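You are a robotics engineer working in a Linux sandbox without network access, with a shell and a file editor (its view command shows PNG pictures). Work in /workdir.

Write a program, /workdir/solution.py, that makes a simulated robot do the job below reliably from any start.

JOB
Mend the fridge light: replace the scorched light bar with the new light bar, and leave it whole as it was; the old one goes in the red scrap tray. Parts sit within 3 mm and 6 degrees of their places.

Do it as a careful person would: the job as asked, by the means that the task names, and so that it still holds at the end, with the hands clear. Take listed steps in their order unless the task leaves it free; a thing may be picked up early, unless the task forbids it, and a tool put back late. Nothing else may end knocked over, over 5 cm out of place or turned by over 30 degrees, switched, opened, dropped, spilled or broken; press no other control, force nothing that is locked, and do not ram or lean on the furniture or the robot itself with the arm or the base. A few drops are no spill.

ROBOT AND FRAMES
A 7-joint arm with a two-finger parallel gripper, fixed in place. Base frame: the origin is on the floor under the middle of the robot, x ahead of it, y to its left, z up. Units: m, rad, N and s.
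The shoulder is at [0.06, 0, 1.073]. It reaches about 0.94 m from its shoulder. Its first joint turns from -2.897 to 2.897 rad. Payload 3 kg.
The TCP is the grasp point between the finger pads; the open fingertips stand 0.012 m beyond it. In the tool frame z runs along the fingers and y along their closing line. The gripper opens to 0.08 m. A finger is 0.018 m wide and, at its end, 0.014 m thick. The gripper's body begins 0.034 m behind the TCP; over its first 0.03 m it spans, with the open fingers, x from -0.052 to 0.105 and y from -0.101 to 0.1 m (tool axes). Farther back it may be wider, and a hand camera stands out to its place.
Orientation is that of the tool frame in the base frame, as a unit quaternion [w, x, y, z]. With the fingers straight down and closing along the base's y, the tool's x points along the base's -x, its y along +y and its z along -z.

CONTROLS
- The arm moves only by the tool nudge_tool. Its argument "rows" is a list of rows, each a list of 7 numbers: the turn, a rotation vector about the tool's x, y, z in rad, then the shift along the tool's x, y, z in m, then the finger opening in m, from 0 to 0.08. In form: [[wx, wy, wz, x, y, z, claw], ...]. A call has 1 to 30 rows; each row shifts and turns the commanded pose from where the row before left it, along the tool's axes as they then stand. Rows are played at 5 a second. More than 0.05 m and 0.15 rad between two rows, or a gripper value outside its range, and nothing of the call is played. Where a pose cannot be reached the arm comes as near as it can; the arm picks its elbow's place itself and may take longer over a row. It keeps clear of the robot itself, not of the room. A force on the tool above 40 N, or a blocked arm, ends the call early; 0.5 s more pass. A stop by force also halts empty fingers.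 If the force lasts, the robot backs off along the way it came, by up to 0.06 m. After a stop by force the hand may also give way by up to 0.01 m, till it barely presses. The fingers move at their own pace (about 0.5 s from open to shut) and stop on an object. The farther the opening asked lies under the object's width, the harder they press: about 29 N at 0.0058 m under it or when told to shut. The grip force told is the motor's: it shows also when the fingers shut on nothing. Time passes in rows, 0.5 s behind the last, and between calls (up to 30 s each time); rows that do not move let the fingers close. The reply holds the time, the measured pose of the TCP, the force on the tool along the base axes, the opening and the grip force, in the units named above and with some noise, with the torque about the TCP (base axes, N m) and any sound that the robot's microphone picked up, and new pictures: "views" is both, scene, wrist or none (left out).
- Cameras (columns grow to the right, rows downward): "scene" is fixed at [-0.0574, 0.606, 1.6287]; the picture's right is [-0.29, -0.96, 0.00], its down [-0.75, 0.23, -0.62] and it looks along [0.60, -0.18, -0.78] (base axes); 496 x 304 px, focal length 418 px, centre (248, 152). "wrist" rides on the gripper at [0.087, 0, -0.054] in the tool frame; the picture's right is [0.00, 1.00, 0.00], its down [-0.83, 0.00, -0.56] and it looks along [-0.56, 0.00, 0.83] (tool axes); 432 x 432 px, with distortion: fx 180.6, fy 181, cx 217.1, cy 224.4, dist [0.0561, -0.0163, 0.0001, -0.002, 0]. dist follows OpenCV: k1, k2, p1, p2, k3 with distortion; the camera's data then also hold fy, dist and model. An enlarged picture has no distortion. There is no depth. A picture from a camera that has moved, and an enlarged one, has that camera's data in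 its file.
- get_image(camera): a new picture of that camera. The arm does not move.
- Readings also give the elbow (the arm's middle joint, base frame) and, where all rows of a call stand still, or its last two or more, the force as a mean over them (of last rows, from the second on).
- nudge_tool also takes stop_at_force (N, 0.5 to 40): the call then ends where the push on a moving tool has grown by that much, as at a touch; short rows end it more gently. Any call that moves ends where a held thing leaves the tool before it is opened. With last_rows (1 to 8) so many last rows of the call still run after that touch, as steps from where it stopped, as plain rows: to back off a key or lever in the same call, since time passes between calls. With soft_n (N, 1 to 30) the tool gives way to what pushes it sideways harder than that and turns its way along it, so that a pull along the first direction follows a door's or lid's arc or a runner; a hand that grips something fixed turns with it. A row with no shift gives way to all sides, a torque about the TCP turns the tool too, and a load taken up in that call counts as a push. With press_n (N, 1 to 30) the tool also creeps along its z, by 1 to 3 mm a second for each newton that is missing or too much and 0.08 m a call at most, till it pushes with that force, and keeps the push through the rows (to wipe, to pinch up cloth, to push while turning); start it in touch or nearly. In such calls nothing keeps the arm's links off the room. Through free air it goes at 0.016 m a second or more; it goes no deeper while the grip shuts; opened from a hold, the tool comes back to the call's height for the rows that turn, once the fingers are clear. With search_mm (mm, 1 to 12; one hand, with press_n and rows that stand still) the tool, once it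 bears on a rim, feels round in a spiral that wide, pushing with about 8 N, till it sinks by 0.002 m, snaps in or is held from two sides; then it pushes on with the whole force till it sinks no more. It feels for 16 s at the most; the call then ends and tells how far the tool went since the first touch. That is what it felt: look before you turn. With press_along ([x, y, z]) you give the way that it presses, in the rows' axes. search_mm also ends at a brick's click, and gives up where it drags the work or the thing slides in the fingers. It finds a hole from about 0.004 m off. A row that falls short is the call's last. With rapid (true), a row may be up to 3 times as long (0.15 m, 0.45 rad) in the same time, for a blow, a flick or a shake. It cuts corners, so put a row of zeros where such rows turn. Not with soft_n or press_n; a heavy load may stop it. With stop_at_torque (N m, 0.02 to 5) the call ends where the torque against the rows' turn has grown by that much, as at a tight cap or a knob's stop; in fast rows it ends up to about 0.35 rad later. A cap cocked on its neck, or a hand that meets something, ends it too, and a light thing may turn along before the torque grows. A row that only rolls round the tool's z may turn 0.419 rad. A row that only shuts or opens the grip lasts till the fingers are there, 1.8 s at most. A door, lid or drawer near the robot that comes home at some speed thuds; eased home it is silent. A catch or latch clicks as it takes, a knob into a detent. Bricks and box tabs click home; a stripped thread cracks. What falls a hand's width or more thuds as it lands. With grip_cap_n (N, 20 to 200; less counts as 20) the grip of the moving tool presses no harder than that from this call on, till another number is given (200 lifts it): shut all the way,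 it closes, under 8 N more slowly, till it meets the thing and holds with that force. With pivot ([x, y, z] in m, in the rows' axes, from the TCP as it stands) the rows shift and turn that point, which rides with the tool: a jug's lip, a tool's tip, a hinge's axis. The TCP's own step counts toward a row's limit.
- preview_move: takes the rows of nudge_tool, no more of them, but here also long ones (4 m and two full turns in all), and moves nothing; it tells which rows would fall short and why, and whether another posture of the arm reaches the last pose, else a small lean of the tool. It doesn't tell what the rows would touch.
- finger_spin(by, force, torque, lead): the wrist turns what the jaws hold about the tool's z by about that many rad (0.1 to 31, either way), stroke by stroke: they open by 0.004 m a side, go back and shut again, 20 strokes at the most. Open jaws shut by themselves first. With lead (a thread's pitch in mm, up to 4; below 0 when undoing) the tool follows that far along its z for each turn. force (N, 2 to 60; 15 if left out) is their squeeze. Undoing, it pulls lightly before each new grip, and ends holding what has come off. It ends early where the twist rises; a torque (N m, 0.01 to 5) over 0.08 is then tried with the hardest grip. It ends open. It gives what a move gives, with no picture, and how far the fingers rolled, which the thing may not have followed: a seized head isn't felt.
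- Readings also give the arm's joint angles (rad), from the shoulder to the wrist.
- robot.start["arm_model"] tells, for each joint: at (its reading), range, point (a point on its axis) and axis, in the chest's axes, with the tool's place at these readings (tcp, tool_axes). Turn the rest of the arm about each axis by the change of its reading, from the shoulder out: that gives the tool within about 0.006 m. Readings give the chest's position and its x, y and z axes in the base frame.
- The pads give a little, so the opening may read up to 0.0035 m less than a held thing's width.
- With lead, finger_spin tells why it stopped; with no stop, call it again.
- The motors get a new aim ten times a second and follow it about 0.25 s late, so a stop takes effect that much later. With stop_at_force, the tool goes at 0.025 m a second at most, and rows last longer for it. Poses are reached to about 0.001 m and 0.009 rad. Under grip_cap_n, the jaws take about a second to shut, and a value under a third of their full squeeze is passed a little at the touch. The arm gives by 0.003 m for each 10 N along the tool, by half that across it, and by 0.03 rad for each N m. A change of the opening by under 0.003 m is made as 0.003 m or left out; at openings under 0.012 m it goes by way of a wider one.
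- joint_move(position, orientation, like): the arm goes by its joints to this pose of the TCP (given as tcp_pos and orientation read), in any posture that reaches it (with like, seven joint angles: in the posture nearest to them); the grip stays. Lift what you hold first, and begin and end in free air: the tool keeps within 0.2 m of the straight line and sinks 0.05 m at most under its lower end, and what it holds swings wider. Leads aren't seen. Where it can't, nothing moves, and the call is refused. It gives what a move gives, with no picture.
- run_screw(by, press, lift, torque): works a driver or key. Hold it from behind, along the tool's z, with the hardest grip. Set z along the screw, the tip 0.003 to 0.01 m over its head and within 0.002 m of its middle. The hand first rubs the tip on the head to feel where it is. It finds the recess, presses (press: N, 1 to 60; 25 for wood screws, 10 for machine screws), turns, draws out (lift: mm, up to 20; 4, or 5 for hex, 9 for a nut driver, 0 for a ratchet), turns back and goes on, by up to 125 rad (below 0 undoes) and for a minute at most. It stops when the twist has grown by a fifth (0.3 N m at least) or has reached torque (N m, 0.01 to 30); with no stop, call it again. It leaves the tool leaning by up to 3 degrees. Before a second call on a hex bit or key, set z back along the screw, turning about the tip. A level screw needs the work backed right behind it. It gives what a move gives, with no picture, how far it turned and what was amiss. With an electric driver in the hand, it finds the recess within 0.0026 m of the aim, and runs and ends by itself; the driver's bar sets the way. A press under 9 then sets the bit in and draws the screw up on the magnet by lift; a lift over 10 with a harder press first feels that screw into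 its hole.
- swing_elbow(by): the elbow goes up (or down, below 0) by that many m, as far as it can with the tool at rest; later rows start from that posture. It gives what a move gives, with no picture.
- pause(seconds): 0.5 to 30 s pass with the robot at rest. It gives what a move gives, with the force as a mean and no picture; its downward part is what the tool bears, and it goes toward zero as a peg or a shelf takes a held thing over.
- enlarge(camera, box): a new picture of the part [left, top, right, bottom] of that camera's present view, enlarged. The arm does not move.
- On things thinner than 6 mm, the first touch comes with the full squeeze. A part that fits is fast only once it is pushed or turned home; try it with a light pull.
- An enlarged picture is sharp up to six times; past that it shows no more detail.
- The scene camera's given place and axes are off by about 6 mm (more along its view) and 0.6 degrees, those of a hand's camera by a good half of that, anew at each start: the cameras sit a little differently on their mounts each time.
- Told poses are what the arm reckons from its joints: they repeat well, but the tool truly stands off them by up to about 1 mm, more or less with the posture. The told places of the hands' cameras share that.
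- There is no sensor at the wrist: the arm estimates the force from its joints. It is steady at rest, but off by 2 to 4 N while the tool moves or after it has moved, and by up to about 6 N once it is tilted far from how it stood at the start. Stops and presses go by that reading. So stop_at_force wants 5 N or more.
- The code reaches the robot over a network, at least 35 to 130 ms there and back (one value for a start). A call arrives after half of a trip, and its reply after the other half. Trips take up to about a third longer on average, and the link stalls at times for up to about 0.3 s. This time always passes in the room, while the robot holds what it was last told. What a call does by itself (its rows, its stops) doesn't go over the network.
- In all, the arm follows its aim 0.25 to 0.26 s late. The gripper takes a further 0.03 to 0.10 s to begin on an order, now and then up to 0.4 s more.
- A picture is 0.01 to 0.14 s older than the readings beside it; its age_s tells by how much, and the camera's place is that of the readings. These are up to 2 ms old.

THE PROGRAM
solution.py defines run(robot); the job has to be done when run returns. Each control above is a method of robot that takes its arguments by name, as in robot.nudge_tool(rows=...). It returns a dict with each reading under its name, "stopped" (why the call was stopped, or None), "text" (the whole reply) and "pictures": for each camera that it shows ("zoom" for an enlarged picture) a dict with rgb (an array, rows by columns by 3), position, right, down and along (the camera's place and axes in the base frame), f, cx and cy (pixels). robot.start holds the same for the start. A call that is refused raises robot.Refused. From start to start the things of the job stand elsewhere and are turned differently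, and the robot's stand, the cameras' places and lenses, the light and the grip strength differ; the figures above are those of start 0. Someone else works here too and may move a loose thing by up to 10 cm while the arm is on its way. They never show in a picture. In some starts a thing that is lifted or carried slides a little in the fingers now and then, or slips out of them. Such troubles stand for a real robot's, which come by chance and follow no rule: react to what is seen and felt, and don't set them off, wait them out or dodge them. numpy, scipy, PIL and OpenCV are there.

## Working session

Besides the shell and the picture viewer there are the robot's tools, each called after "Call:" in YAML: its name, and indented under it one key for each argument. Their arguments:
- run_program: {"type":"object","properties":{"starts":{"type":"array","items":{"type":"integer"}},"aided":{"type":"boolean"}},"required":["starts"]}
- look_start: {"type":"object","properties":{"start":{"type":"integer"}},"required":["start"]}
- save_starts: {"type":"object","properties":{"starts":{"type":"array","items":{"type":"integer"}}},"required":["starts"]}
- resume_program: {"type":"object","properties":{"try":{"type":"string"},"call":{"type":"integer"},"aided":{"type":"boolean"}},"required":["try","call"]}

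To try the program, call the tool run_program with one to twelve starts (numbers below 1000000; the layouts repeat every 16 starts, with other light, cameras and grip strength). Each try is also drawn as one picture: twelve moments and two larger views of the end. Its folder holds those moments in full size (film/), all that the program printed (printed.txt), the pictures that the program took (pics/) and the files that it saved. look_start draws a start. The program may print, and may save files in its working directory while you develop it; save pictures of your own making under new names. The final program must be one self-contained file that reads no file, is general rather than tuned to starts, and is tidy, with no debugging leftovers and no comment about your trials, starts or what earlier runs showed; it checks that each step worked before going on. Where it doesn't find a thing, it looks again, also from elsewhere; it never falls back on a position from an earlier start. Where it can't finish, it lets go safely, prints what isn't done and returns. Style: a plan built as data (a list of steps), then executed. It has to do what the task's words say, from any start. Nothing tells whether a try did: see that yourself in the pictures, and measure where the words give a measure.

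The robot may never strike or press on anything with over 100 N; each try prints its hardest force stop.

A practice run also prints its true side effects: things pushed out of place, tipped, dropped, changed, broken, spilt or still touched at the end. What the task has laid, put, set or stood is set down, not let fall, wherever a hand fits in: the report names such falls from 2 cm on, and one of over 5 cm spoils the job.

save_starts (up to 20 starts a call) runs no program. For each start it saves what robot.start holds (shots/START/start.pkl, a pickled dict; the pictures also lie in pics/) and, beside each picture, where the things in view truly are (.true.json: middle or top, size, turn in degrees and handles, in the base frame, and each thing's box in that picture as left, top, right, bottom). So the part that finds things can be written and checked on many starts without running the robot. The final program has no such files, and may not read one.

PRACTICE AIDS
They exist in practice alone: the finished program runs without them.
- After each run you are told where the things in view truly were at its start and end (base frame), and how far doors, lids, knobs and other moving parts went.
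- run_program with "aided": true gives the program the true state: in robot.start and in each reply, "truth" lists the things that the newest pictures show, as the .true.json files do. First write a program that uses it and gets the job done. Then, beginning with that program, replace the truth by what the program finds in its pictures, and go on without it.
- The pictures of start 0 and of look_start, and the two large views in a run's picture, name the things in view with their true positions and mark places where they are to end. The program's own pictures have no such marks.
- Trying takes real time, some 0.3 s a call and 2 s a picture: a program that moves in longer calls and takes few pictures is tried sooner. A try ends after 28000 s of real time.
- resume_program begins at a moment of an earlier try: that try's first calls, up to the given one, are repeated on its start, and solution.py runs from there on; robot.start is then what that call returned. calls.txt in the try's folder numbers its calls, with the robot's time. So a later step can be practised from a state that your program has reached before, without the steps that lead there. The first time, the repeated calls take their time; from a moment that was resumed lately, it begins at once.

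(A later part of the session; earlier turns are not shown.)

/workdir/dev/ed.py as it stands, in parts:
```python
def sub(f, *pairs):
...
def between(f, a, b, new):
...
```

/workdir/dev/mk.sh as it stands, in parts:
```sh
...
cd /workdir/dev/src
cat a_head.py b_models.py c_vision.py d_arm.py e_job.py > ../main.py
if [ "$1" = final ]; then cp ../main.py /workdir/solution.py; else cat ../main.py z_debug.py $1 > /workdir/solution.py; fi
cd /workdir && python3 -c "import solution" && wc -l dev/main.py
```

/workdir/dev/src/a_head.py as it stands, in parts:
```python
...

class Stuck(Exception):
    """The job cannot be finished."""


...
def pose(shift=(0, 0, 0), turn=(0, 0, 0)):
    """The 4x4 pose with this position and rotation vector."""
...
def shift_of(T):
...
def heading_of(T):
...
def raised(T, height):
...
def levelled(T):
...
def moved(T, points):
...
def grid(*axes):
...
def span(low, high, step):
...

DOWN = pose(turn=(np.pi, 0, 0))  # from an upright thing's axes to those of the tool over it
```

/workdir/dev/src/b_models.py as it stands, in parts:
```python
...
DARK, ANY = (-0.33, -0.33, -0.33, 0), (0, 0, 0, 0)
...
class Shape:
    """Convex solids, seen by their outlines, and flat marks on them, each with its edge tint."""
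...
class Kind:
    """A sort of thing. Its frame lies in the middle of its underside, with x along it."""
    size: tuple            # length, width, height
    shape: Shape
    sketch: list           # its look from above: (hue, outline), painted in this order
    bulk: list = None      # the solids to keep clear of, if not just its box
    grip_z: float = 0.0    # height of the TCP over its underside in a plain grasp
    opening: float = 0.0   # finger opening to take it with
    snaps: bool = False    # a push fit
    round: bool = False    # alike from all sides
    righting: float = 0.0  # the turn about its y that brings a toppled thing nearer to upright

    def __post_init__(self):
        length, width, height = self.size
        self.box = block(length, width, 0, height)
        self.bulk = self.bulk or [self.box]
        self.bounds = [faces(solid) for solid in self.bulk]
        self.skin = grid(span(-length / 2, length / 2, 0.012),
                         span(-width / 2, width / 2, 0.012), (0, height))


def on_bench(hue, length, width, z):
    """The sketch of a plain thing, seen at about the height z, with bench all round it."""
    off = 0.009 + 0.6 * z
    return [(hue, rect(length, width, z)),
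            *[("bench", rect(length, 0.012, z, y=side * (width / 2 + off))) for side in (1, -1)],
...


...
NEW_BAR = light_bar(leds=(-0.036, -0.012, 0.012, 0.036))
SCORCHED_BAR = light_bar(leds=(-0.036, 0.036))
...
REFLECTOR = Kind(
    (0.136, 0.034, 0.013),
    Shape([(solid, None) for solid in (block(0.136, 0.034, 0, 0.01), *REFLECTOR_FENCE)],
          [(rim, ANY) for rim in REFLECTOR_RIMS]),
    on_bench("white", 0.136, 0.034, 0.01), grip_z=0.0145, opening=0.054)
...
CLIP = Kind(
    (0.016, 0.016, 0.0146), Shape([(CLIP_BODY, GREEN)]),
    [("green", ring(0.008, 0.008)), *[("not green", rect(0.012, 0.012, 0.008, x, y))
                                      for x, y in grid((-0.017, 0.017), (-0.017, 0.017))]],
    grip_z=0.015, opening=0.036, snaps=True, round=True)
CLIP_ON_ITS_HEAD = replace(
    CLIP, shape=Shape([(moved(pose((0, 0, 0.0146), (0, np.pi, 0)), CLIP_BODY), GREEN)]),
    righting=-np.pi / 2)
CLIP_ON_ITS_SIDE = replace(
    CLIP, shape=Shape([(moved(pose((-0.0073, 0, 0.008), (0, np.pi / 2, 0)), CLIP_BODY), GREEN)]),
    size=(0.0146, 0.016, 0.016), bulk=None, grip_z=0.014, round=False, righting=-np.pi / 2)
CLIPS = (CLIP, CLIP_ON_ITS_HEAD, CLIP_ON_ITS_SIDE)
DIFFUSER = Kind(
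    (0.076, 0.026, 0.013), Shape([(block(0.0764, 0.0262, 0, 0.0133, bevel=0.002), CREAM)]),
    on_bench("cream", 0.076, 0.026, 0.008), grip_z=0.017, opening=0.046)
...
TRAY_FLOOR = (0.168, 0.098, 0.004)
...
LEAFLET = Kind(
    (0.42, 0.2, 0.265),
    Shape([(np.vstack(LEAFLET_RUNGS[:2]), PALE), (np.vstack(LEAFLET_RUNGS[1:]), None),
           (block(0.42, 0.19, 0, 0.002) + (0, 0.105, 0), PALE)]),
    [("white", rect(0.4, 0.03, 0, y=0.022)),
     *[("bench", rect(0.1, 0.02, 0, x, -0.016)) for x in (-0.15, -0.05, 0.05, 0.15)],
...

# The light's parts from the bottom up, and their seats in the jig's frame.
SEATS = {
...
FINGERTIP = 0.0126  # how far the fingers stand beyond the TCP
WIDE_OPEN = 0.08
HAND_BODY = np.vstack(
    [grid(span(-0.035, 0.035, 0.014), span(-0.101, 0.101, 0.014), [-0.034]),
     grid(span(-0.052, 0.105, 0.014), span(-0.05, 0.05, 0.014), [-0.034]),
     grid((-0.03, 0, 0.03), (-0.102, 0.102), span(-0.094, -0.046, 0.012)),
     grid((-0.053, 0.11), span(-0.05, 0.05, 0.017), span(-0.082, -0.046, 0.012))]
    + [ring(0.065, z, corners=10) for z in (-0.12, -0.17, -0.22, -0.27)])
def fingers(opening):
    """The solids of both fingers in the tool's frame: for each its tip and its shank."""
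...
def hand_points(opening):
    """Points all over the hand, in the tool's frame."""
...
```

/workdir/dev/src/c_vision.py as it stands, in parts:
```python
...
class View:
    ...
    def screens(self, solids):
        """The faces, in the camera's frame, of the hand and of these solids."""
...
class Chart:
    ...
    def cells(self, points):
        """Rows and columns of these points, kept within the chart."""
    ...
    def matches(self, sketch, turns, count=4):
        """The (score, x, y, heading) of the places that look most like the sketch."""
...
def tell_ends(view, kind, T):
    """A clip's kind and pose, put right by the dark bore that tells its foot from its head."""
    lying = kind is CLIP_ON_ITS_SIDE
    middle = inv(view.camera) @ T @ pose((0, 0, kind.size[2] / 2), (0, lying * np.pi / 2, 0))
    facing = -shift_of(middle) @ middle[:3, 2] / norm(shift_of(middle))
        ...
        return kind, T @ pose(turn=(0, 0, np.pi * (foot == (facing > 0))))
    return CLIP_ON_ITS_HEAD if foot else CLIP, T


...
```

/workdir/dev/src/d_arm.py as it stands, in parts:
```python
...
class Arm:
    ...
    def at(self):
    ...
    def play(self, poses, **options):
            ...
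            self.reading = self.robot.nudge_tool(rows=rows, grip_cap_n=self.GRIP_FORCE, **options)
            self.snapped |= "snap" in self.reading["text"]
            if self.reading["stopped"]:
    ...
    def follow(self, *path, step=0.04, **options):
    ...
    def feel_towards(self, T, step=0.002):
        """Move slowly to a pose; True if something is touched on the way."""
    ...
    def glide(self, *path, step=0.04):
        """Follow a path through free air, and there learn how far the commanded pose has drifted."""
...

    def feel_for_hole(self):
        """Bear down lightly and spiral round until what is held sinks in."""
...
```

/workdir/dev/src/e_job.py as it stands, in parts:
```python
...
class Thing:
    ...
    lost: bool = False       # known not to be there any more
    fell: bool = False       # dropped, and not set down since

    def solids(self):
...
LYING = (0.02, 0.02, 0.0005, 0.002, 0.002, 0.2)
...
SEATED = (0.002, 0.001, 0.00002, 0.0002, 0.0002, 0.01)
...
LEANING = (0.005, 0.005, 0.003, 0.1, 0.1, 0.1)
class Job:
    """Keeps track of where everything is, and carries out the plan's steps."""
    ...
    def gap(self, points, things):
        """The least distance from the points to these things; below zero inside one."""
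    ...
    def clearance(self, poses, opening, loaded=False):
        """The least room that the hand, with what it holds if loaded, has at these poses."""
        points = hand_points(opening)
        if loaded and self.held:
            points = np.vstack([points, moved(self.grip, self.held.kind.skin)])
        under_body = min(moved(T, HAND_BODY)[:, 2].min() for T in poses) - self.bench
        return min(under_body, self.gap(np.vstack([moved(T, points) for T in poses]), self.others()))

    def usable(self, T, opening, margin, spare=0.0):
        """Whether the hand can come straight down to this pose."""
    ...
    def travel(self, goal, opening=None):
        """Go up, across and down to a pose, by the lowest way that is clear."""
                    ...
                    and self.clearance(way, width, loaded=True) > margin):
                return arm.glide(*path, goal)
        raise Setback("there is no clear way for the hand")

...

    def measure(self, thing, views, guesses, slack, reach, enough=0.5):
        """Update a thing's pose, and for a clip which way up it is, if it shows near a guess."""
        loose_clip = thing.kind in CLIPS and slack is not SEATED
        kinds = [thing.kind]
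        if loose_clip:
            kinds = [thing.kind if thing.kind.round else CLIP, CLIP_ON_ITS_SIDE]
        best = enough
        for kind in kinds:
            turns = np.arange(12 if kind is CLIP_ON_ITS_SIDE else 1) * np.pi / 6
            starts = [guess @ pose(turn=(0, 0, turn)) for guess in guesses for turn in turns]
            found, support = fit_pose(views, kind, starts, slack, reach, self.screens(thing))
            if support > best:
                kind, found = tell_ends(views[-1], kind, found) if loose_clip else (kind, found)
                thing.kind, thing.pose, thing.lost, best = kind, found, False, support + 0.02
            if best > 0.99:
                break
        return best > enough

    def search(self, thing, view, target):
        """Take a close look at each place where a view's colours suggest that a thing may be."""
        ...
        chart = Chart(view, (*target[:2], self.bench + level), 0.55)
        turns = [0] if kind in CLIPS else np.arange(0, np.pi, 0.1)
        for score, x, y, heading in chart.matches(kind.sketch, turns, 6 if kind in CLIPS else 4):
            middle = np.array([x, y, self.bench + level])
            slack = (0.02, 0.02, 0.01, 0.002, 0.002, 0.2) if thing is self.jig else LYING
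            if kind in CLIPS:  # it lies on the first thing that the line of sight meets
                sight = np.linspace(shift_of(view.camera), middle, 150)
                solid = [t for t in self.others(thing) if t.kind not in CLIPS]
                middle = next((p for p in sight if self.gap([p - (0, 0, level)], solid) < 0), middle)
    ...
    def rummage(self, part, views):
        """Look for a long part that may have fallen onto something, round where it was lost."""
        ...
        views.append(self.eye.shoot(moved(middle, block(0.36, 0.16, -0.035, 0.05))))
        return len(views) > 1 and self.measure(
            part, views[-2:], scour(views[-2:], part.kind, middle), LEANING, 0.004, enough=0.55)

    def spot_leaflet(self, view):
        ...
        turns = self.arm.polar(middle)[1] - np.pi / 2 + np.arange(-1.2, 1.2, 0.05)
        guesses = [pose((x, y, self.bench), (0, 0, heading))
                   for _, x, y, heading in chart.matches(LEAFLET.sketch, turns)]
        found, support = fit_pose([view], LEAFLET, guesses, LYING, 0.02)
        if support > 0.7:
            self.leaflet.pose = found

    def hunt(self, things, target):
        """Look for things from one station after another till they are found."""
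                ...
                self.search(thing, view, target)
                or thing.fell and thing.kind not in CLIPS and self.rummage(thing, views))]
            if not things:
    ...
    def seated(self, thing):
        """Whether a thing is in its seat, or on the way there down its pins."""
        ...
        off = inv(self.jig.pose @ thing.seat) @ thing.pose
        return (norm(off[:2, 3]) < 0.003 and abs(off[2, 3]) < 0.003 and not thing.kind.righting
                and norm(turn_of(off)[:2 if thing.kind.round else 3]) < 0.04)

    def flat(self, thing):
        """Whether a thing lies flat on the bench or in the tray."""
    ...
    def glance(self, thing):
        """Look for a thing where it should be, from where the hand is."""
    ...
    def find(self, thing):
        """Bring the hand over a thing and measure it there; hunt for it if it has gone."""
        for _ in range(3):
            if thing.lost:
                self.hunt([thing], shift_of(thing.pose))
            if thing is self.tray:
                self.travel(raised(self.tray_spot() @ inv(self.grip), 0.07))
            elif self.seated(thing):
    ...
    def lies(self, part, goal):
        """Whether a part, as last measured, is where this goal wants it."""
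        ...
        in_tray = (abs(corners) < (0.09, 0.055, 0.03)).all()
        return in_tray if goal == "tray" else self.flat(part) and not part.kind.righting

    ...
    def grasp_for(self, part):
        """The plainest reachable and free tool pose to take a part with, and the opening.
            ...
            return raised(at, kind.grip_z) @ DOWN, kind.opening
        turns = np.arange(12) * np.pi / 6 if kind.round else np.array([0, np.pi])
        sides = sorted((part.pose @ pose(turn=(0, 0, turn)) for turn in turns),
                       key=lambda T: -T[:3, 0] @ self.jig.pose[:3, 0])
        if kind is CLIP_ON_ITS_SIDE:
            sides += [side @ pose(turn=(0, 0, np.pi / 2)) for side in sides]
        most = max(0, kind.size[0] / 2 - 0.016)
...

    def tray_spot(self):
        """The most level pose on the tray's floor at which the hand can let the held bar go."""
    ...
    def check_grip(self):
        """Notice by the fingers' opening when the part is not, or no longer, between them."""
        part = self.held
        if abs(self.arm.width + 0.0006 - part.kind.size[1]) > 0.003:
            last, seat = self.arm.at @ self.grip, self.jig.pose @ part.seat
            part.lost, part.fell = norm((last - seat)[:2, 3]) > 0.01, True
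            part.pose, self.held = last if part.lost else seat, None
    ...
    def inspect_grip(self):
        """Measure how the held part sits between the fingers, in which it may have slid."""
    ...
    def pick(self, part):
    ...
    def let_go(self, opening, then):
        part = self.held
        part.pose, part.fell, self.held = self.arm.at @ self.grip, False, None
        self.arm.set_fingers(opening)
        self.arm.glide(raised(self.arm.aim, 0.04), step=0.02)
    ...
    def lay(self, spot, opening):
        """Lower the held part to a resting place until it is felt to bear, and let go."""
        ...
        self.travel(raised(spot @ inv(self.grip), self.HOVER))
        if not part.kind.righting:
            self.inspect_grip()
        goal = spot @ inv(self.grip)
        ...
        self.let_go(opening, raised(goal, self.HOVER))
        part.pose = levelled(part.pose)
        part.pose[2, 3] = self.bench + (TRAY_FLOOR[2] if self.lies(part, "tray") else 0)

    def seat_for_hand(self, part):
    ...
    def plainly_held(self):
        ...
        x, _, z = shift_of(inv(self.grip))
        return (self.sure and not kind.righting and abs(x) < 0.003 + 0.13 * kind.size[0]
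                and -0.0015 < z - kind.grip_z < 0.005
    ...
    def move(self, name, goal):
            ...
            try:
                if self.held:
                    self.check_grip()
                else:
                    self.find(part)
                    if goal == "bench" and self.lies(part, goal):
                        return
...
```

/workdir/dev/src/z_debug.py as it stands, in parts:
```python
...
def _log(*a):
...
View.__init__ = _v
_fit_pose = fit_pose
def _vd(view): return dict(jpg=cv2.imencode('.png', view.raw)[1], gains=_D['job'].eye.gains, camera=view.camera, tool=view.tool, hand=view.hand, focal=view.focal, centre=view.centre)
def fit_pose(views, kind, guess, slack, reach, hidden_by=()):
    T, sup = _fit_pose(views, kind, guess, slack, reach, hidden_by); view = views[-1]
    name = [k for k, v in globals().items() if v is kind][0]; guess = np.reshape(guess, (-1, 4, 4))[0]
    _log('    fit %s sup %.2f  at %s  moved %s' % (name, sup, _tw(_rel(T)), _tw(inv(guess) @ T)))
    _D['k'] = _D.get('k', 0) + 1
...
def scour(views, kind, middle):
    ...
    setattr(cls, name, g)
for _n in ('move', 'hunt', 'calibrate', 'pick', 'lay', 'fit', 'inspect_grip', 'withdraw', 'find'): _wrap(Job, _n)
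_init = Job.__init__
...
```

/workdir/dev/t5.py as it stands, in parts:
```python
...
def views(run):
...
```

```bash
cd /workdir && cp -r dev/src dev/src_v1 && PYTHONPATH=dev python3 - <<'E'
from ed import *
sub('b_models.py',
'''    righting: float = 0.0  # the turn about its y that brings a toppled thing nearer to upright

    def __post_init__(self):
        length, width, height = self.size
''', '''    postures: list = None  # the ways in which it may come to lie after a fall
    # Only for a toppled thing:
    lie: np.ndarray = None  # the pose of the upright thing's frame in this one
    righted: "Kind" = None  # what a quarter turn about its y makes of it, its x going up
    grip_x: float = 0.0     # where along it to take it for that turn
    headings: int = 1       # how many headings to try in looking for it

    def __post_init__(self):
        length, width, height = self.size
        self.postures = self.postures or [self]
        self.lie = np.eye(4) if self.lie is None else self.lie
''',
'''def on_bench(hue,''', '''def toppled(kind, turn, righted=None, **changes):
    """A kind as it lies after a turn, to be taken near the edge over which it will be righted."""
    box = moved(pose(turn=turn), kind.box)
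    lie = pose((*-box.mean(0)[:2], -box[:, 2].min()), turn)
    length, width, height = size = tuple(np.ptp(box, axis=0))
    shape = Shape([(moved(lie, kind.shape.corners[index]), tint or ANY)
                   for index, tint in kind.shape.solids])
    grip = {"grip_x": max(length / 2 - 0.015, 0.017 - length / 2) if righted else 0.0,
            "grip_z": max(height - 0.015, 0.017), "opening": kind.opening + width - kind.size[1]}
    return replace(kind, size=size, shape=shape, bulk=None, lie=lie, righted=righted,
                   **{**grip, **changes})


def on_bench(hue,''')
between('b_models.py', 'CLIP_ON_ITS_HEAD = replace(', 'DIFFUSER = Kind(', '')
sub('b_models.py', '''# The light's parts from the bottom up''', '''# Toppled parts are righted a quarter turn at a time; a long one is stood on its end on the way.
ON_ITS_END, ON_ITS_BACK, ON_ITS_SIDE = (0, np.pi / 2, 0), (0, np.pi, 0), (np.pi / 2, 0, 0)
LYING_CLIP = toppled(CLIP, ON_ITS_END, CLIP, grip_x=0, grip_z=0.014, round=False, headings=12)
UPTURNED_CLIP = toppled(CLIP, ON_ITS_BACK, LYING_CLIP, grip_x=0, grip_z=0.015)
CLIP.postures += [UPTURNED_CLIP, LYING_CLIP]
for long_part in (NEW_BAR, REFLECTOR, DIFFUSER, SCORCHED_BAR):
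    standing = None if long_part is SCORCHED_BAR else toppled(long_part, ON_ITS_END, long_part)
    long_part.postures += [toppled(long_part, ON_ITS_SIDE, standing, headings=2)]
    if long_part is not DIFFUSER:
        long_part.postures.insert(1, toppled(long_part, ON_ITS_BACK, standing))

# The light's parts from the bottom up''')
sub('c_vision.py', 'lying = kind is CLIP_ON_ITS_SIDE', 'lying = kind is LYING_CLIP', 'return CLIP_ON_ITS_HEAD if foot', 'return UPTURNED_CLIP if foot')
sub('a_head.py', '''class Stuck(Exception):''', '''class Crowded(Setback):
    """The fingers have no room to take a part."""


class Stuck(Exception):''')
sub('d_arm.py', '''            self.snapped |= "snap" in self.reading["text"]''', '''            self.snapped |= "snap" in self.reading.get("heard", "")''',
'''    def feel_for_hole(self):''', '''    def rub_towards(self, T):
        """Bear down lightly while moving across to over a pose."""
        self.follow(T, step=0.005, press_n=8)
        self.aim = raised(self.aim, self.at[2, 3] - self.aim[2, 3])

    def feel_for_hole(self):''')
sub('e_job.py',
'''    fell: bool = False       # dropped, and not set down since
''', '''    upset: bool = False      # it may have toppled, or be leaning on something
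''',
'''        points = hand_points(opening)
        if loaded and self.held:
            points = np.vstack([points, moved(self.grip, self.held.kind.skin)])
        under_body = min(moved(T, HAND_BODY)[:, 2].min() for T in poses) - self.bench
        return min(under_body, self.gap(np.vstack([moved(T, points) for T in poses]), self.others()))
''', '''        load = [moved(self.grip, self.held.kind.skin)] if loaded and self.held else []
        bulky, points = np.vstack([HAND_BODY, *load]), np.vstack([hand_points(opening), *load])
        return min(min(moved(T, bulky)[:, 2].min() for T in poses) - self.bench,
                   self.gap(np.vstack([moved(T, points) for T in poses]), self.others()))
''',
'''                return arm.glide(*path, goal)
''', '''                return arm.glide(*path, goal, step=0.02 if self.held else 0.04)
''')
between('e_job.py', '''    def measure(self''', '''    def search(self''', '''    def measure(self, thing, views, guesses, slack, reach, enough=0.5):
        """Update a thing's pose if it shows near a guess and, if in doubt, which way up it is."""
        in_doubt = thing.upset and thing.kind in thing.kind.postures and slack is not SEATED
        clip, best = thing.kind in CLIP.postures, enough
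        for kind in thing.kind.postures if in_doubt else [thing.kind]:
            starts = [guess @ pose(turn=(0, 0, 2 * np.pi * k / kind.headings))
                      for guess in guesses for k in range(kind.headings)]
            found, support = fit_pose(views, kind, starts, slack, reach, self.screens(thing))
            if support > best:
                kind, found = tell_ends(views[-1], kind, found) if clip and in_doubt else (kind, found)
                thing.kind, thing.pose, thing.lost, best = kind, found, False, support + 0.02
            if best > (0.99 if clip else 0.62):
                break
        return best > enough

''')
sub('e_job.py',
'''        turns = [0] if kind in CLIPS else np.arange(0, np.pi, 0.1)
        for score, x, y, heading in chart.matches(kind.sketch, turns, 6 if kind in CLIPS else 4):
''', '''        turns = [0] if kind is CLIP else np.arange(0, np.pi, 0.1)
        for score, x, y, heading in chart.matches(kind.sketch, turns, 6 if kind is CLIP else 4):
''',
'''            if kind in CLIPS:  # it lies''', '''            if kind is CLIP:  # it lies''',
'''if t.kind not in CLIPS]''', '''if t.kind not in CLIP.postures]''',
'''        return len(views) > 1 and self.measure(
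            part, views[-2:], scour(views[-2:], part.kind, middle), LEANING, 0.004, enough=0.55)
''', '''        if len(views) < 2:
            return False
        guesses = [self.jig.pose @ part.seat, *scour(views[-2:], part.kind, middle)]
        return self.measure(part, views[-2:], guesses, LEANING, 0.004, enough=0.55)
''',
'''        guesses = [pose((x, y, self.bench), (0, 0, heading))
                   for _, x, y, heading in chart.matches(LEAFLET.sketch, turns)]
        found, support = fit_pose([view], LEAFLET, guesses, LYING, 0.02)
        if support > 0.7:
            self.leaflet.pose = found
''', '''        (score, x, y, heading), = chart.matches(LEAFLET.sketch, turns, 1)
        if score > (0.5 if self.leaflet.pose is None else 0.72):
            guess = pose((x, y, self.bench), (0, 0, heading))
            self.leaflet.pose = fit_pose([view], LEAFLET, [guess], LYING, 0.02)[0]
''',
'''                or thing.fell and thing.kind not in CLIPS and self.rummage(thing, views))]''',
'''                or thing.upset and thing.kind is not CLIP and self.rummage(thing, views))]''',
'''and not thing.kind.righting
''', '''and not thing.kind.righted
''',
'''            if thing.lost:
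                self.hunt([thing], shift_of(thing.pose))
''', '''            if thing.lost:
                thing.kind, thing.upset = thing.kind.postures[0], thing is not self.tray
                self.hunt([thing], shift_of(thing.pose))
''',
'''self.flat(part) and not part.kind.righting''', '''self.flat(part) and not part.kind.righted''')
between('e_job.py', '''        turns = np.arange(12) * np.pi / 6 if kind.round else np.array([0, np.pi])''', '''    def tray_spot(self)''', '''        turns = np.arange(12) * np.pi / 6 if kind.round else [0, np.pi]
        if kind.righted and not kind.righted.righted:  # it has to be turned the one way
            turns = [0, np.pi / 2] if kind is LYING_CLIP else [0]
        sides = sorted(itertools.product(turns, (0, np.pi) if kind.righted else [0]), key=lambda side: (
            -np.cos(heading_of(part.pose) + sum(side) - heading_of(self.jig.pose))))
        most = max(0.004, (kind.size[0] / 2 - 0.016) * (not kind.righted))
        options = grid(span(-most, most, max(most / 4, 0.004)), np.linspace(-0.8, 0.8, 17),
                       (0, 0.12, -0.12), (0, 0.17, -0.17, 0.33, -0.33) if most > 0.01 else [0],
                       (0, -0.008, 0.012), (0, 0.003, 0.0055), range(len(sides)))
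        best = (0, SLANT * bool(kind.righted), 0, 0, 0, 0, 0)
        costs = (abs(options - best) / (min(0.03, most / 2), 0.12, 0.06, 0.12, 0.02, 0.002, 50)).sum(1)
        if kind is LYING_CLIP:  # taken by its ends it can only be shifted
            costs += 20 * np.array(sides)[options[:, -1].astype(int), 0]
        for margin in (0.005, 0.002, 0):
            for along, pitch, roll, skew, wider, higher, side in options[costs.argsort()]:
                opening, (turn, flip) = min(kind.opening + wider, WIDE_OPEN), sides[int(side)]
                grasp = (part.pose @ pose(turn=(0, 0, turn))
                         @ pose((kind.grip_x + along, 0, kind.grip_z + higher), (0, 0, skew))
                         @ pose(turn=(roll, 0, 0)) @ tool_over(pitch, flip))
                lowest = moved(grasp, np.vstack(fingers(opening)))[:, 2].min() - self.bench
                grasp = raised(grasp, max(0, 0.0015 - lowest))
                if self.usable(grasp, opening, margin, spare=0.004):
                    return grasp, opening
        raise Crowded(f"the {part.name} cannot be reached")

    def resting(self):
        """The held part's pose over a level spot, turned as far towards upright as the hand can."""
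        kind, hand, wanted = self.held.kind, inv(self.grip), np.eye(4)
        if kind.righted:  # on the first of two turns either end may go up: the one that is held
            way = np.sign(moved(hand, (0, 0, -0.05))[0]) if kind.righted.righted else 1
            wanted = pose(turn=(0, -way * np.pi / 2, 0))
        fingers_way = (wanted @ hand)[:3, 2]
        axis, slant = np.cross(fingers_way, (0, 0, -1)), np.arccos(np.clip(-fingers_way[2], -1, 1))
        underside = np.vstack([kind.shape.corners if kind.righted else kind.box,
                               moved(hand, np.vstack(fingers(kind.opening)))])
        for angle in span(0, slant, 0.03):
            lean = pose(turn=angle * axis / max(norm(axis), 1e-9)) @ wanted
            middle, lowest = moved(lean, kind.box).mean(0), moved(lean, underside)[:, 2].min()
            lean = pose((*-middle[:2], -lowest)) @ lean
            if moved(lean @ hand, HAND_BODY)[:, 2].min() > 0.005:
                break
        return lean

    def settled(self, kind, T):
        """The pose in which a part ends up on the bench if it is let go at this one."""
        x, y, _ = (T @ kind.lie @ inv((kind.righted or kind).lie))[:3, 0]
        return pose((*moved(T, kind.box).mean(0)[:2], self.bench), (0, 0, np.arctan2(y, x)))

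    def free_spot(self):
        """Bare bench for the held part: near the jig, far from the edge, out of later steps' way."""
        kind, lean = self.held.kind, self.resting()
        after = kind.righted or kind
        room, inland = self.chart.room()
        needed = [moved(self.tray.pose @ pose((0, 0, 0.02)) @ tool_over(0, flip), hand_points(0.04))
                  for flip in (0, np.pi)]
        bar = self.parts["new bar"]
        if bar in self.others() and not self.seated(bar):
            with suppress(Crowded):
                grasp, opening = self.grasp_for(bar)
                needed.append(moved(grasp, hand_points(opening)))
        offsets = grid(np.arange(-0.45, 0.6, 0.0125), np.arange(-0.35, 0.35, 0.0125), [0])
        shelter = np.minimum(inland[self.chart.cells(moved(self.jig.pose, offsets))], 0.22)
        offsets = offsets[(norm(offsets, axis=1) - 1.8 * shelter).argsort()]
        for margin, border in ((0.009, 0.04), (0.009, 0.025), (0.004, 0.015)):
            for offset in offsets:
                spot = self.jig.pose @ pose(offset)
                skin = moved(spot, after.skin)
                if not (room[self.chart.cells(skin)].min() > border
                        and all(norm(shift_of(spot - bad)) > 0.06 for bad in self.blocked)
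                        and self.usable(raised(spot, after.grip_z) @ DOWN, after.opening, margin, 0.02)
                        and self.gap(skin, self.others()) > min(border, 0.03)
                        and self.gap(np.vstack(needed), [Thing("", after, pose=spot)]) > 0.004):
                    continue
                for turned in (spot @ lean, spot @ pose(turn=(0, 0, np.pi)) @ lean):
                    hold = self.settled(kind, turned) @ pose((after.grip_x, 0, after.grip_z + 0.003))
                    if self.usable(turned @ inv(self.grip), kind.opening, 0.003, 0.01) and (
                            not after.righted or any(
                                self.usable(hold @ tool_over(SLANT, flip), after.opening, 0.002, 0.02)
                                for flip in (0, np.pi))):
                        return turned
        raise Stuck(f"there is no room to lay the {self.held.name} down")

''')
sub('a_head.py', '''DOWN = pose(turn=(np.pi, 0, 0))  # from an upright thing's axes to those of the tool over it
''', '''DOWN = pose(turn=(np.pi, 0, 0))  # from an upright thing's axes to those of the tool over it
SLANT = np.pi / 4                # how the tool leans before a quarter turn, and after it


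def tool_over(pitch, flip):
    """The axes of the tool over a thing, leaning towards the thing's x and turned about itself."""
    return pose(turn=(0, pitch, 0)) @ pose(turn=(0, 0, flip)) @ DOWN
''')
sub('e_job.py',
'''        if abs(self.arm.width + 0.0006 - part.kind.size[1]) > 0.003:''', '''        if abs(self.arm.width + 0.001 - part.kind.size[1]) > 0.0035:''',
'''            part.lost, part.fell = norm''', '''            part.lost, part.upset = norm''',
'''        if kind is CLIP_ON_ITS_SIDE:
            turn = np.round''', '''        if kind.righted and not kind.round:
            turn = np.round''',
'''        part.pose, part.fell, self.held = self.arm.at @ self.grip, False, None
''', '''        part.pose, part.upset, self.held = self.arm.at @ self.grip, bool(part.kind.righted), None
''',
'''        if not part.kind.righting:
            self.inspect_grip()''', '''        if not part.kind.righted:
            self.inspect_grip()''',
'''        part.pose = levelled(part.pose)
        part.pose[2, 3] = self.bench + (TRAY_FLOOR[2] if self.lies(part, "tray") else 0)
''', '''        part.pose, part.kind = self.settled(part.kind, part.pose), part.kind.righted or part.kind
        part.pose = raised(part.pose, TRAY_FLOOR[2] * self.lies(part, "tray"))

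    def drag(self, part):
        """Draw a part that the fingers cannot get round to where they can, under their tips."""
        arm, kind, others = self.arm, part.kind, self.others(part)
        skin, inland = moved(part.pose, kind.skin), self.chart.room()[1]
        least = min(self.gap(skin, others), 0.003) - 0.001
        tops = [pose(moved(part.pose, (0, 0, kind.size[2])) + (0, 0, FINGERTIP + 0.005),
                     (0, 0, heading_of(part.pose) + k * np.pi / 2)) @ DOWN for k in range(4)]
        hands = [moved(levelled(part.pose) @ pose((x, 0, kind.grip_z)) @ DOWN,
                       hand_points(kind.opening)) for x in np.array([-0.35, 0, 0.35]) * kind.size[0]]
        ways = []
        for shift in grid(span(-0.09, 0.09, 0.015), span(-0.09, 0.09, 0.015), [0]):
            top = next((T for T in tops if shift.any() and self.usable(T, 0, 0.002)
                        and self.usable(pose(shift) @ T, 0, 0.002)), None)
            if (top is not None and inland[self.chart.cells(skin + shift)].min() > 0.03
                    and all(self.gap(skin + t * shift, others) > least for t in span(0, 1, 0.2))):
                room = max(self.gap(hand + shift, others) for hand in hands)
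                ways.append((min(room, 0.012) - 0.08 * norm(shift), top, shift))
        if not ways:
            raise Stuck(f"the {part.name} cannot be reached")
        _, top, shift = max(ways, key=lambda way: way[0])
        self.travel(raised(top, 0.02), 0.0)
        if arm.feel_towards(top, step=0.005) or arm.feel_towards(raised(top, -0.015)):
            arm.rub_towards(pose(shift) @ arm.aim)
        part.pose, part.lost = pose(shift) @ part.pose, True
        arm.glide(raised(arm.aim, self.HOVER), step=0.02)
''',
'''not kind.righting and abs(x)''', '''not kind.righted and abs(x)''',
'''            try:
                if self.held:
                    self.check_grip()
                else:
                    self.find(part)''', '''            try:
                if isinstance(trouble, Crowded):
                    trouble = "it lies out of reach"
                    self.drag(part)
                if self.held:
                    self.check_grip()
                else:
                    self.find(part)''')
sub('z_debug.py', "name = [k for k, v in globals().items() if v is kind][0];", "name = _kname(kind);",
 "_fit_pose = fit_pose\n", """_fit_pose = fit_pose
def _kname(kind):
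    own = [k for k, v in globals().items() if v is kind and k.isupper()]
    if own: return own[0]
    return _kname(kind.postures[0]) + {0: '_END', 1: '_SIDE', 2: '_BACK'}[int(abs(kind.lie[:3, 2]).argmax())]
""", "'withdraw', 'find')", "'withdraw', 'find', 'drag')")
E
grep -n "righting\|CLIPS\|\.fell\|CLIP_ON" dev/src/[a-e]*.py
cat > dev/src/x_flip.py <<'E'

# ---- turn parts over on purpose, then let the job find out
_move0 = Job.move
_done = set()
def _flipmove(self, name, goal):
    part = self.parts[name]
    if goal == 'seat' and name in ('new bar', 'reflector') and name not in _done:
        _done.add(name); up = part.kind
        self.find(part); part.kind = up.postures[1]
        _log('FLIPPING', name)
        m = self.measure; self.measure = lambda thing, *a, **k: True if thing is part else m(thing, *a, **k)
        for k in range(2):
            self.find(part); self.pick(part); self.lay(self.free_spot(), part.kind.opening); self.glance(part)
        del self.measure
        part.lost = True; _log('DROP', name, 'flipped')
    return _move0(self, name, goal)
Job.move = _flipmove
E
dev/mk.sh x_flip.py
```

```text
1372 dev/main.py
```

```bash
cd /workdir && ls && wc -l dev/src/*.py && cat dev/mk.sh && cat dev/src/a_head.py
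```

```text
dev
pics
runs
shots
solution.py
start0
  116 dev/src/a_head.py
  181 dev/src/b_models.py
  320 dev/src/c_vision.py
  123 dev/src/d_arm.py
  632 dev/src/e_job.py
   36 dev/src/x_drop.py
   17 dev/src/x_flip.py
    8 dev/src/x_inject.py
   37 dev/src/x_run.py
   26 dev/src/x_settle.py
   60 dev/src/x_stat.py
   90 dev/src/z_debug.py
 1646 total
#!/bin/bash
cd /workdir/dev/src
cat a_head.py b_models.py c_vision.py d_arm.py e_job.py > ../main.py
if [ "$1" = final ]; then cp ../main.py /workdir/solution.py; else cat ../main.py z_debug.py $1 > /workdir/solution.py; fi
cd /workdir && python3 -c "import solution" && wc -l dev/main.py
"""Mend the fridge light: strip it, scrap the scorched bar and rebuild it round the new one."""
import itertools
from contextlib import suppress
from dataclasses import dataclass, replace

import cv2
import numpy as np
from numpy.linalg import inv, norm
from scipy.spatial import ConvexHull
from scipy.spatial.transform import Rotation

# What is to be done, how, and with what. The light is rebuilt in the leaflet's order.
PLAN = [
    ("find the light, the tray and the new bar", "survey"),
    ("take the cover off", "move", "cover", "bench"),
    ("take the diffuser out", "move", "diffuser", "bench"),
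    ("pull the first clip", "move", "first clip", "bench"),
    ("pull the second clip", "move", "second clip", "bench"),
    ("lift the reflector off", "move", "reflector", "bench"),
    ("lay the scorched bar in the scrap tray", "move", "scorched bar", "tray"),
    ("set the new bar on the pins", "move", "new bar", "seat"),
    ("put the reflector back", "move", "reflector", "seat"),
    ("push the second clip home", "move", "second clip", "seat"),
    ("push the first clip home", "move", "first clip", "seat"),
    ("put the diffuser back", "move", "diffuser", "seat"),
    ("snap the cover on", "move", "cover", "seat"),
]


class Setback(Exception):
    """Something did not go as meant; the step can look again and retry."""


class Crowded(Setback):
    """The fingers have no room to take a part."""


class Stuck(Exception):
    """The job cannot be finished."""


# ---------------------------------------------------------------- poses and solids

def pose(shift=(0, 0, 0), turn=(0, 0, 0)):
    """The 4x4 pose with this position and rotation vector."""
    T = np.eye(4)
    T[:3, :3] = cv2.Rodrigues(np.array(turn, float))[0]
    T[:3, 3] = shift
    return T


def shift_of(T):
    return T[:3, 3]


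def turn_of(T):
    return Rotation.from_matrix(T[:3, :3]).as_rotvec()


def heading_of(T):
    return np.arctan2(T[1, 0], T[0, 0])


def raised(T, height):
    return pose((0, 0, height)) @ T


def levelled(T):
    return pose(shift_of(T), (0, 0, heading_of(T)))


def moved(T, points):
    return np.asarray(points) @ T[:3, :3].T + T[:3, 3]


def grid(*axes):
    return np.array(list(itertools.product(*axes)), float)


def span(low, high, step):
    return np.linspace(low, high, int(np.ceil((high - low) / step)) + 1)


def ring(radius, z, x=0.0, corners=24):
    angle = np.arange(corners) * 2 * np.pi / corners
    return np.c_[x + radius * np.cos(angle), radius * np.sin(angle), np.full(corners, z)]


def rect(length, width, z, x=0.0, y=0.0):
    return np.array([(x + i * length / 2, y + j * width / 2, z)
                     for i, j in ((1, 1), (-1, 1), (-1, -1), (1, -1))])


def block(length, width, bottom, top, x=0.0, bevel=0.0):
    """The corners of a box, with all its edges bevelled if asked."""
    if not bevel:
        return np.vstack([rect(length, width, z, x) for z in (bottom, top)])
    short, slim = length - 2 * bevel, width - 2 * bevel
    return np.vstack([block(short, slim, bottom, top, x),
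                      block(length, slim, bottom + bevel, top - bevel, x),
                      block(short, width, bottom + bevel, top - bevel, x)])


def faces(points):
    """The planes (outward normal, offset) that bound the points' convex hull."""
    return np.unique(ConvexHull(points).equations.round(9), axis=0)


DOWN = pose(turn=(np.pi, 0, 0))  # from an upright thing's axes to those of the tool over it
SLANT = np.pi / 4                # how the tool leans before a quarter turn, and after it


def tool_over(pitch, flip):
    """The axes of the tool over a thing, leaning towards the thing's x and turned about itself."""
    return pose(turn=(0, pitch, 0)) @ pose(turn=(0, 0, flip)) @ DOWN
```

```bash
cd /workdir && cat dev/src/b_models.py
```

```text
# ---------------------------------------------------------------- the things and the hand

# How a colour changes across an edge, outside to inside: weights of R, G, B and |R - B|.
PALE, WARM, RED = (0, 0, 0, -1), (1, 0, -1, 0), (1, -1, 0, 0)
GREEN, BLUE, CREAM = (-0.5, 1, -0.5, 0), (-1, 0, 1, 0), (1, 0, -0.85, 0)
DARK, ANY = (-0.33, -0.33, -0.33, 0), (0, 0, 0, 0)

# Surface colours, whatever their brightness: blueness, greenness and how far they may be off.
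HUES = {"bench": (0.29, 0, 0.14), "white": (0, 0, 0.14), "haze": (0.08, 0, 0.11),
        "red": (-0.48, -0.29, 0.3), "green": (0.2, 0.33, 0.2), "cream": (-0.12, 0.04, 0.11)}


class Shape:
    """Convex solids, seen by their outlines, and flat marks on them, each with its edge tint."""

    def __init__(self, solids, marks=()):
        pieces = [*solids, *marks]
        self.corners = np.vstack([points for points, _ in pieces])
        ends = np.cumsum([len(points) for points, _ in pieces])
        spans = [(np.arange(end - len(points), end), tint)
                 for (points, tint), end in zip(pieces, ends)]
        self.solids, self.marks = spans[:len(solids)], spans[len(solids):]


@dataclass(eq=False)
class Kind:
    """A sort of thing. Its frame lies in the middle of its underside, with x along it."""
    size: tuple            # length, width, height
    shape: Shape
    sketch: list           # its look from above: (hue, outline), painted in this order
    bulk: list = None      # the solids to keep clear of, if not just its box
    grip_z: float = 0.0    # height of the TCP over its underside in a plain grasp
    opening: float = 0.0   # finger opening to take it with
    snaps: bool = False    # a push fit
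    round: bool = False    # alike from all sides
    postures: list = None  # the ways in which it may come to lie after a fall
    # Only for a toppled thing:
    lie: np.ndarray = None  # the pose of the upright thing's frame in this one
    righted: "Kind" = None  # what a quarter turn about its y makes of it, its x going up
    grip_x: float = 0.0     # where along it to take it for that turn
    headings: int = 1       # how many headings to try in looking for it

    def __post_init__(self):
        length, width, height = self.size
        self.postures = self.postures or [self]
        self.lie = np.eye(4) if self.lie is None else self.lie
        self.box = block(length, width, 0, height)
        self.bulk = self.bulk or [self.box]
        self.bounds = [faces(solid) for solid in self.bulk]
        self.skin = grid(span(-length / 2, length / 2, 0.012),
                         span(-width / 2, width / 2, 0.012), (0, height))


def toppled(kind, turn, righted=None, **changes):
    """A kind as it lies after a turn, to be taken near the edge over which it will be righted."""
    box = moved(pose(turn=turn), kind.box)
    lie = pose((*-box.mean(0)[:2], -box[:, 2].min()), turn)
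    length, width, height = size = tuple(np.ptp(box, axis=0))
    shape = Shape([(moved(lie, kind.shape.corners[index]), tint or ANY)
                   for index, tint in kind.shape.solids])
    grip = {"grip_x": max(length / 2 - 0.015, 0.017 - length / 2) if righted else 0.0,
            "grip_z": max(height - 0.015, 0.017), "opening": kind.opening + width - kind.size[1]}
    return replace(kind, size=size, shape=shape, bulk=None, lie=lie, righted=righted,
                   **{**grip, **changes})


def on_bench(hue, length, width, z):
    """The sketch of a plain thing, seen at about the height z, with bench all round it."""
    off = 0.009 + 0.6 * z
    return [(hue, rect(length, width, z)),
            *[("bench", rect(length, 0.012, z, y=side * (width / 2 + off))) for side in (1, -1)],
            *[("bench", rect(0.012, width, z, x=side * (length / 2 + off))) for side in (1, -1)]]


def light_bar(leds):
    solids = [(block(0.132, 0.024, 0, 0.012), PALE),
              *[(block(0.008, 0.007, 0.0123, 0.0137, x), WARM) for x in leds]]
    marks = [(rect(0.094, 0.014, 0.0124), BLUE),
             *[(ring(0.0037, 0.012, x, 12), DARK) for x in PINS]]
    return Kind((0.132, 0.024, 0.012), Shape(solids, marks),
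                on_bench("white", 0.132, 0.024, 0.008), grip_z=0.0168, opening=0.038)


PINS, PIN_TOP = (0.056, -0.056), 0.064
NEW_BAR = light_bar(leds=(-0.036, -0.012, 0.012, 0.036))
SCORCHED_BAR = light_bar(leds=(-0.036, 0.036))
REFLECTOR_FENCE = [*[block(0.003, 0.033, 0.01, 0.013, x) for x in (-0.04, 0.04)],
                   *[block(0.083, 0.003, 0.01, 0.013) + (0, y, 0) for y in (-0.015, 0.015)]]
REFLECTOR_RIMS = [rect(0.136, 0.0338, 0.01), rect(0.096, 0.016, 0.01), rect(0.083, 0.033, 0.013),
                  *[ring(0.0037, 0.01, x, 12) for x in PINS]]
REFLECTOR = Kind(
    (0.136, 0.034, 0.013),
    Shape([(solid, None) for solid in (block(0.136, 0.034, 0, 0.01), *REFLECTOR_FENCE)],
          [(rim, ANY) for rim in REFLECTOR_RIMS]),
    on_bench("white", 0.136, 0.034, 0.01), grip_z=0.0145, opening=0.054)
CLIP_BODY = np.vstack([ring(0.008, 0), ring(0.008, 0.0125), ring(0.0066, 0.0146)])
CLIP = Kind(
    (0.016, 0.016, 0.0146), Shape([(CLIP_BODY, GREEN)]),
    [("green", ring(0.008, 0.008)), *[("not green", rect(0.012, 0.012, 0.008, x, y))
                                      for x, y in grid((-0.017, 0.017), (-0.017, 0.017))]],
    grip_z=0.015, opening=0.036, snaps=True, round=True)
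DIFFUSER = Kind(
    (0.076, 0.026, 0.013), Shape([(block(0.0764, 0.0262, 0, 0.0133, bevel=0.002), CREAM)]),
    on_bench("cream", 0.076, 0.026, 0.008), grip_z=0.017, opening=0.046)
COVER = Kind(
    (0.1545, 0.0503, 0.042),
    Shape([(block(0.1545, 0.0503, 0.0405, 0.0415), PALE)]),
    on_bench("haze", 0.16, 0.056, 0.03), grip_z=0.032, opening=0.074, snaps=True)
TRAY = Kind(
    (0.18, 0.11, 0.024), Shape([(block(0.18, 0.11, 0, 0.024), RED)]),
    on_bench("red", 0.18, 0.11, 0.018),
    bulk=[block(0.006, 0.11, 0, 0.024, x) for x in (-0.087, 0.087)]
    + [block(0.18, 0.006, 0, 0.024) + (0, y, 0) for y in (-0.052, 0.052)])
TRAY_FLOOR = (0.168, 0.098, 0.004)
JIG_SOLIDS = [(block(0.2, 0.1, 0, 0.0125, bevel=0.002), PALE), (block(0.244, 0.024, 0, 0.004), PALE),
              (block(0.164, 0.06, 0.012, 0.034), None),
              *[(block(0.018, 0.04, 0.0125, 0.028, x, 0.0015), RED) for x in (-0.089, 0.089)]]
JIG = Kind(
    (0.244, 0.1, 0.076), Shape(JIG_SOLIDS), on_bench("white", 0.2, 0.1, 0.02),
    bulk=[block(0.2, 0.1, 0, 0.0125), block(0.244, 0.024, 0, 0.007),
          block(0.196, 0.04, 0, 0.028), block(0.164, 0.06, 0, 0.036),
          *[block(0.005, 0.005, 0, PIN_TOP, x) for x in PINS]])
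COVERED_JIG = replace(JIG, shape=Shape([*JIG_SOLIDS, (block(0.1545, 0.0503, 0.034, 0.0757), PALE)]))
# The leaflet's frame lies in its front edge, from which it leans back over its foot.
LEAFLET_RUNGS = [rect(0.42, 0.002, z, y=0.001 + 0.553 * z) for z in (0, 0.08, 0.265)]
LEAFLET = Kind(
    (0.42, 0.2, 0.265),
    Shape([(np.vstack(LEAFLET_RUNGS[:2]), PALE), (np.vstack(LEAFLET_RUNGS[1:]), None),
           (block(0.42, 0.19, 0, 0.002) + (0, 0.105, 0), PALE)]),
    [("white", rect(0.4, 0.03, 0, y=0.022)),
     *[("bench", rect(0.1, 0.02, 0, x, -0.016)) for x in (-0.15, -0.05, 0.05, 0.15)],
     *[("bench", rect(0.03, 0.03, 0, x)) for x in (-0.235, 0.235)]],
    bulk=[np.vstack([*LEAFLET_RUNGS, rect(0.42, 0.002, 0, y=0.2)])])

# Toppled parts are righted a quarter turn at a time; a long one is stood on its end on the way.
ON_ITS_END, ON_ITS_BACK, ON_ITS_SIDE = (0, np.pi / 2, 0), (0, np.pi, 0), (np.pi / 2, 0, 0)
LYING_CLIP = toppled(CLIP, ON_ITS_END, CLIP, grip_x=0, grip_z=0.014, round=False, headings=12)
UPTURNED_CLIP = toppled(CLIP, ON_ITS_BACK, LYING_CLIP, grip_x=0, grip_z=0.015)
CLIP.postures += [UPTURNED_CLIP, LYING_CLIP]
for long_part in (NEW_BAR, REFLECTOR, DIFFUSER, SCORCHED_BAR):
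    standing = None if long_part is SCORCHED_BAR else toppled(long_part, ON_ITS_END, long_part)
    long_part.postures += [toppled(long_part, ON_ITS_SIDE, standing, headings=2)]
    if long_part is not DIFFUSER:
        long_part.postures.insert(1, toppled(long_part, ON_ITS_BACK, standing))

# The light's parts from the bottom up, and their seats in the jig's frame.
SEATS = {
    "scorched bar": (SCORCHED_BAR, (0, 0, 0.034)),
    "new bar": (NEW_BAR, (0, 0, 0.034)),
    "reflector": (REFLECTOR, (0, 0, 0.046)),
    "first clip": (CLIP, (PINS[0], 0, 0.056)),
    "second clip": (CLIP, (PINS[1], 0, 0.056)),
    "diffuser": (DIFFUSER, (0, 0, 0.056)),
    "cover": (COVER, (0, 0, 0.034)),
}

FINGERTIP = 0.0126  # how far the fingers stand beyond the TCP
WIDE_OPEN = 0.08
HAND_BODY = np.vstack(
    [grid(span(-0.035, 0.035, 0.014), span(-0.101, 0.101, 0.014), [-0.034]),
     grid(span(-0.052, 0.105, 0.014), span(-0.05, 0.05, 0.014), [-0.034]),
     grid((-0.03, 0, 0.03), (-0.102, 0.102), span(-0.094, -0.046, 0.012)),
     grid((-0.053, 0.11), span(-0.05, 0.05, 0.017), span(-0.082, -0.046, 0.012))]
    + [ring(0.065, z, corners=10) for z in (-0.12, -0.17, -0.22, -0.27)])


def fingers(opening):
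    """The solids of both fingers in the tool's frame: for each its tip and its shank."""
    tip = grid((-0.009, 0.009), (0, 0.014), (-0.006, FINGERTIP))
    shank = np.vstack([grid((-0.01, 0.01), (0.004, 0.015), [-0.006]),
                       grid((-0.011, 0.011), (0.006, 0.028), [-0.034])])
    return [(solid + (0, opening / 2, 0)) * (1, side, 1)
            for solid in (tip, shank) for side in (1, -1)]


def hand_points(opening):
    """Points all over the hand, in the tool's frame."""
    tips = grid(span(-0.009, 0.009, 0.005), opening / 2 + span(0, 0.014, 0.005), [FINGERTIP])
    return np.vstack([tips, tips * (1, -1, 1), *fingers(opening), HAND_BODY])
```

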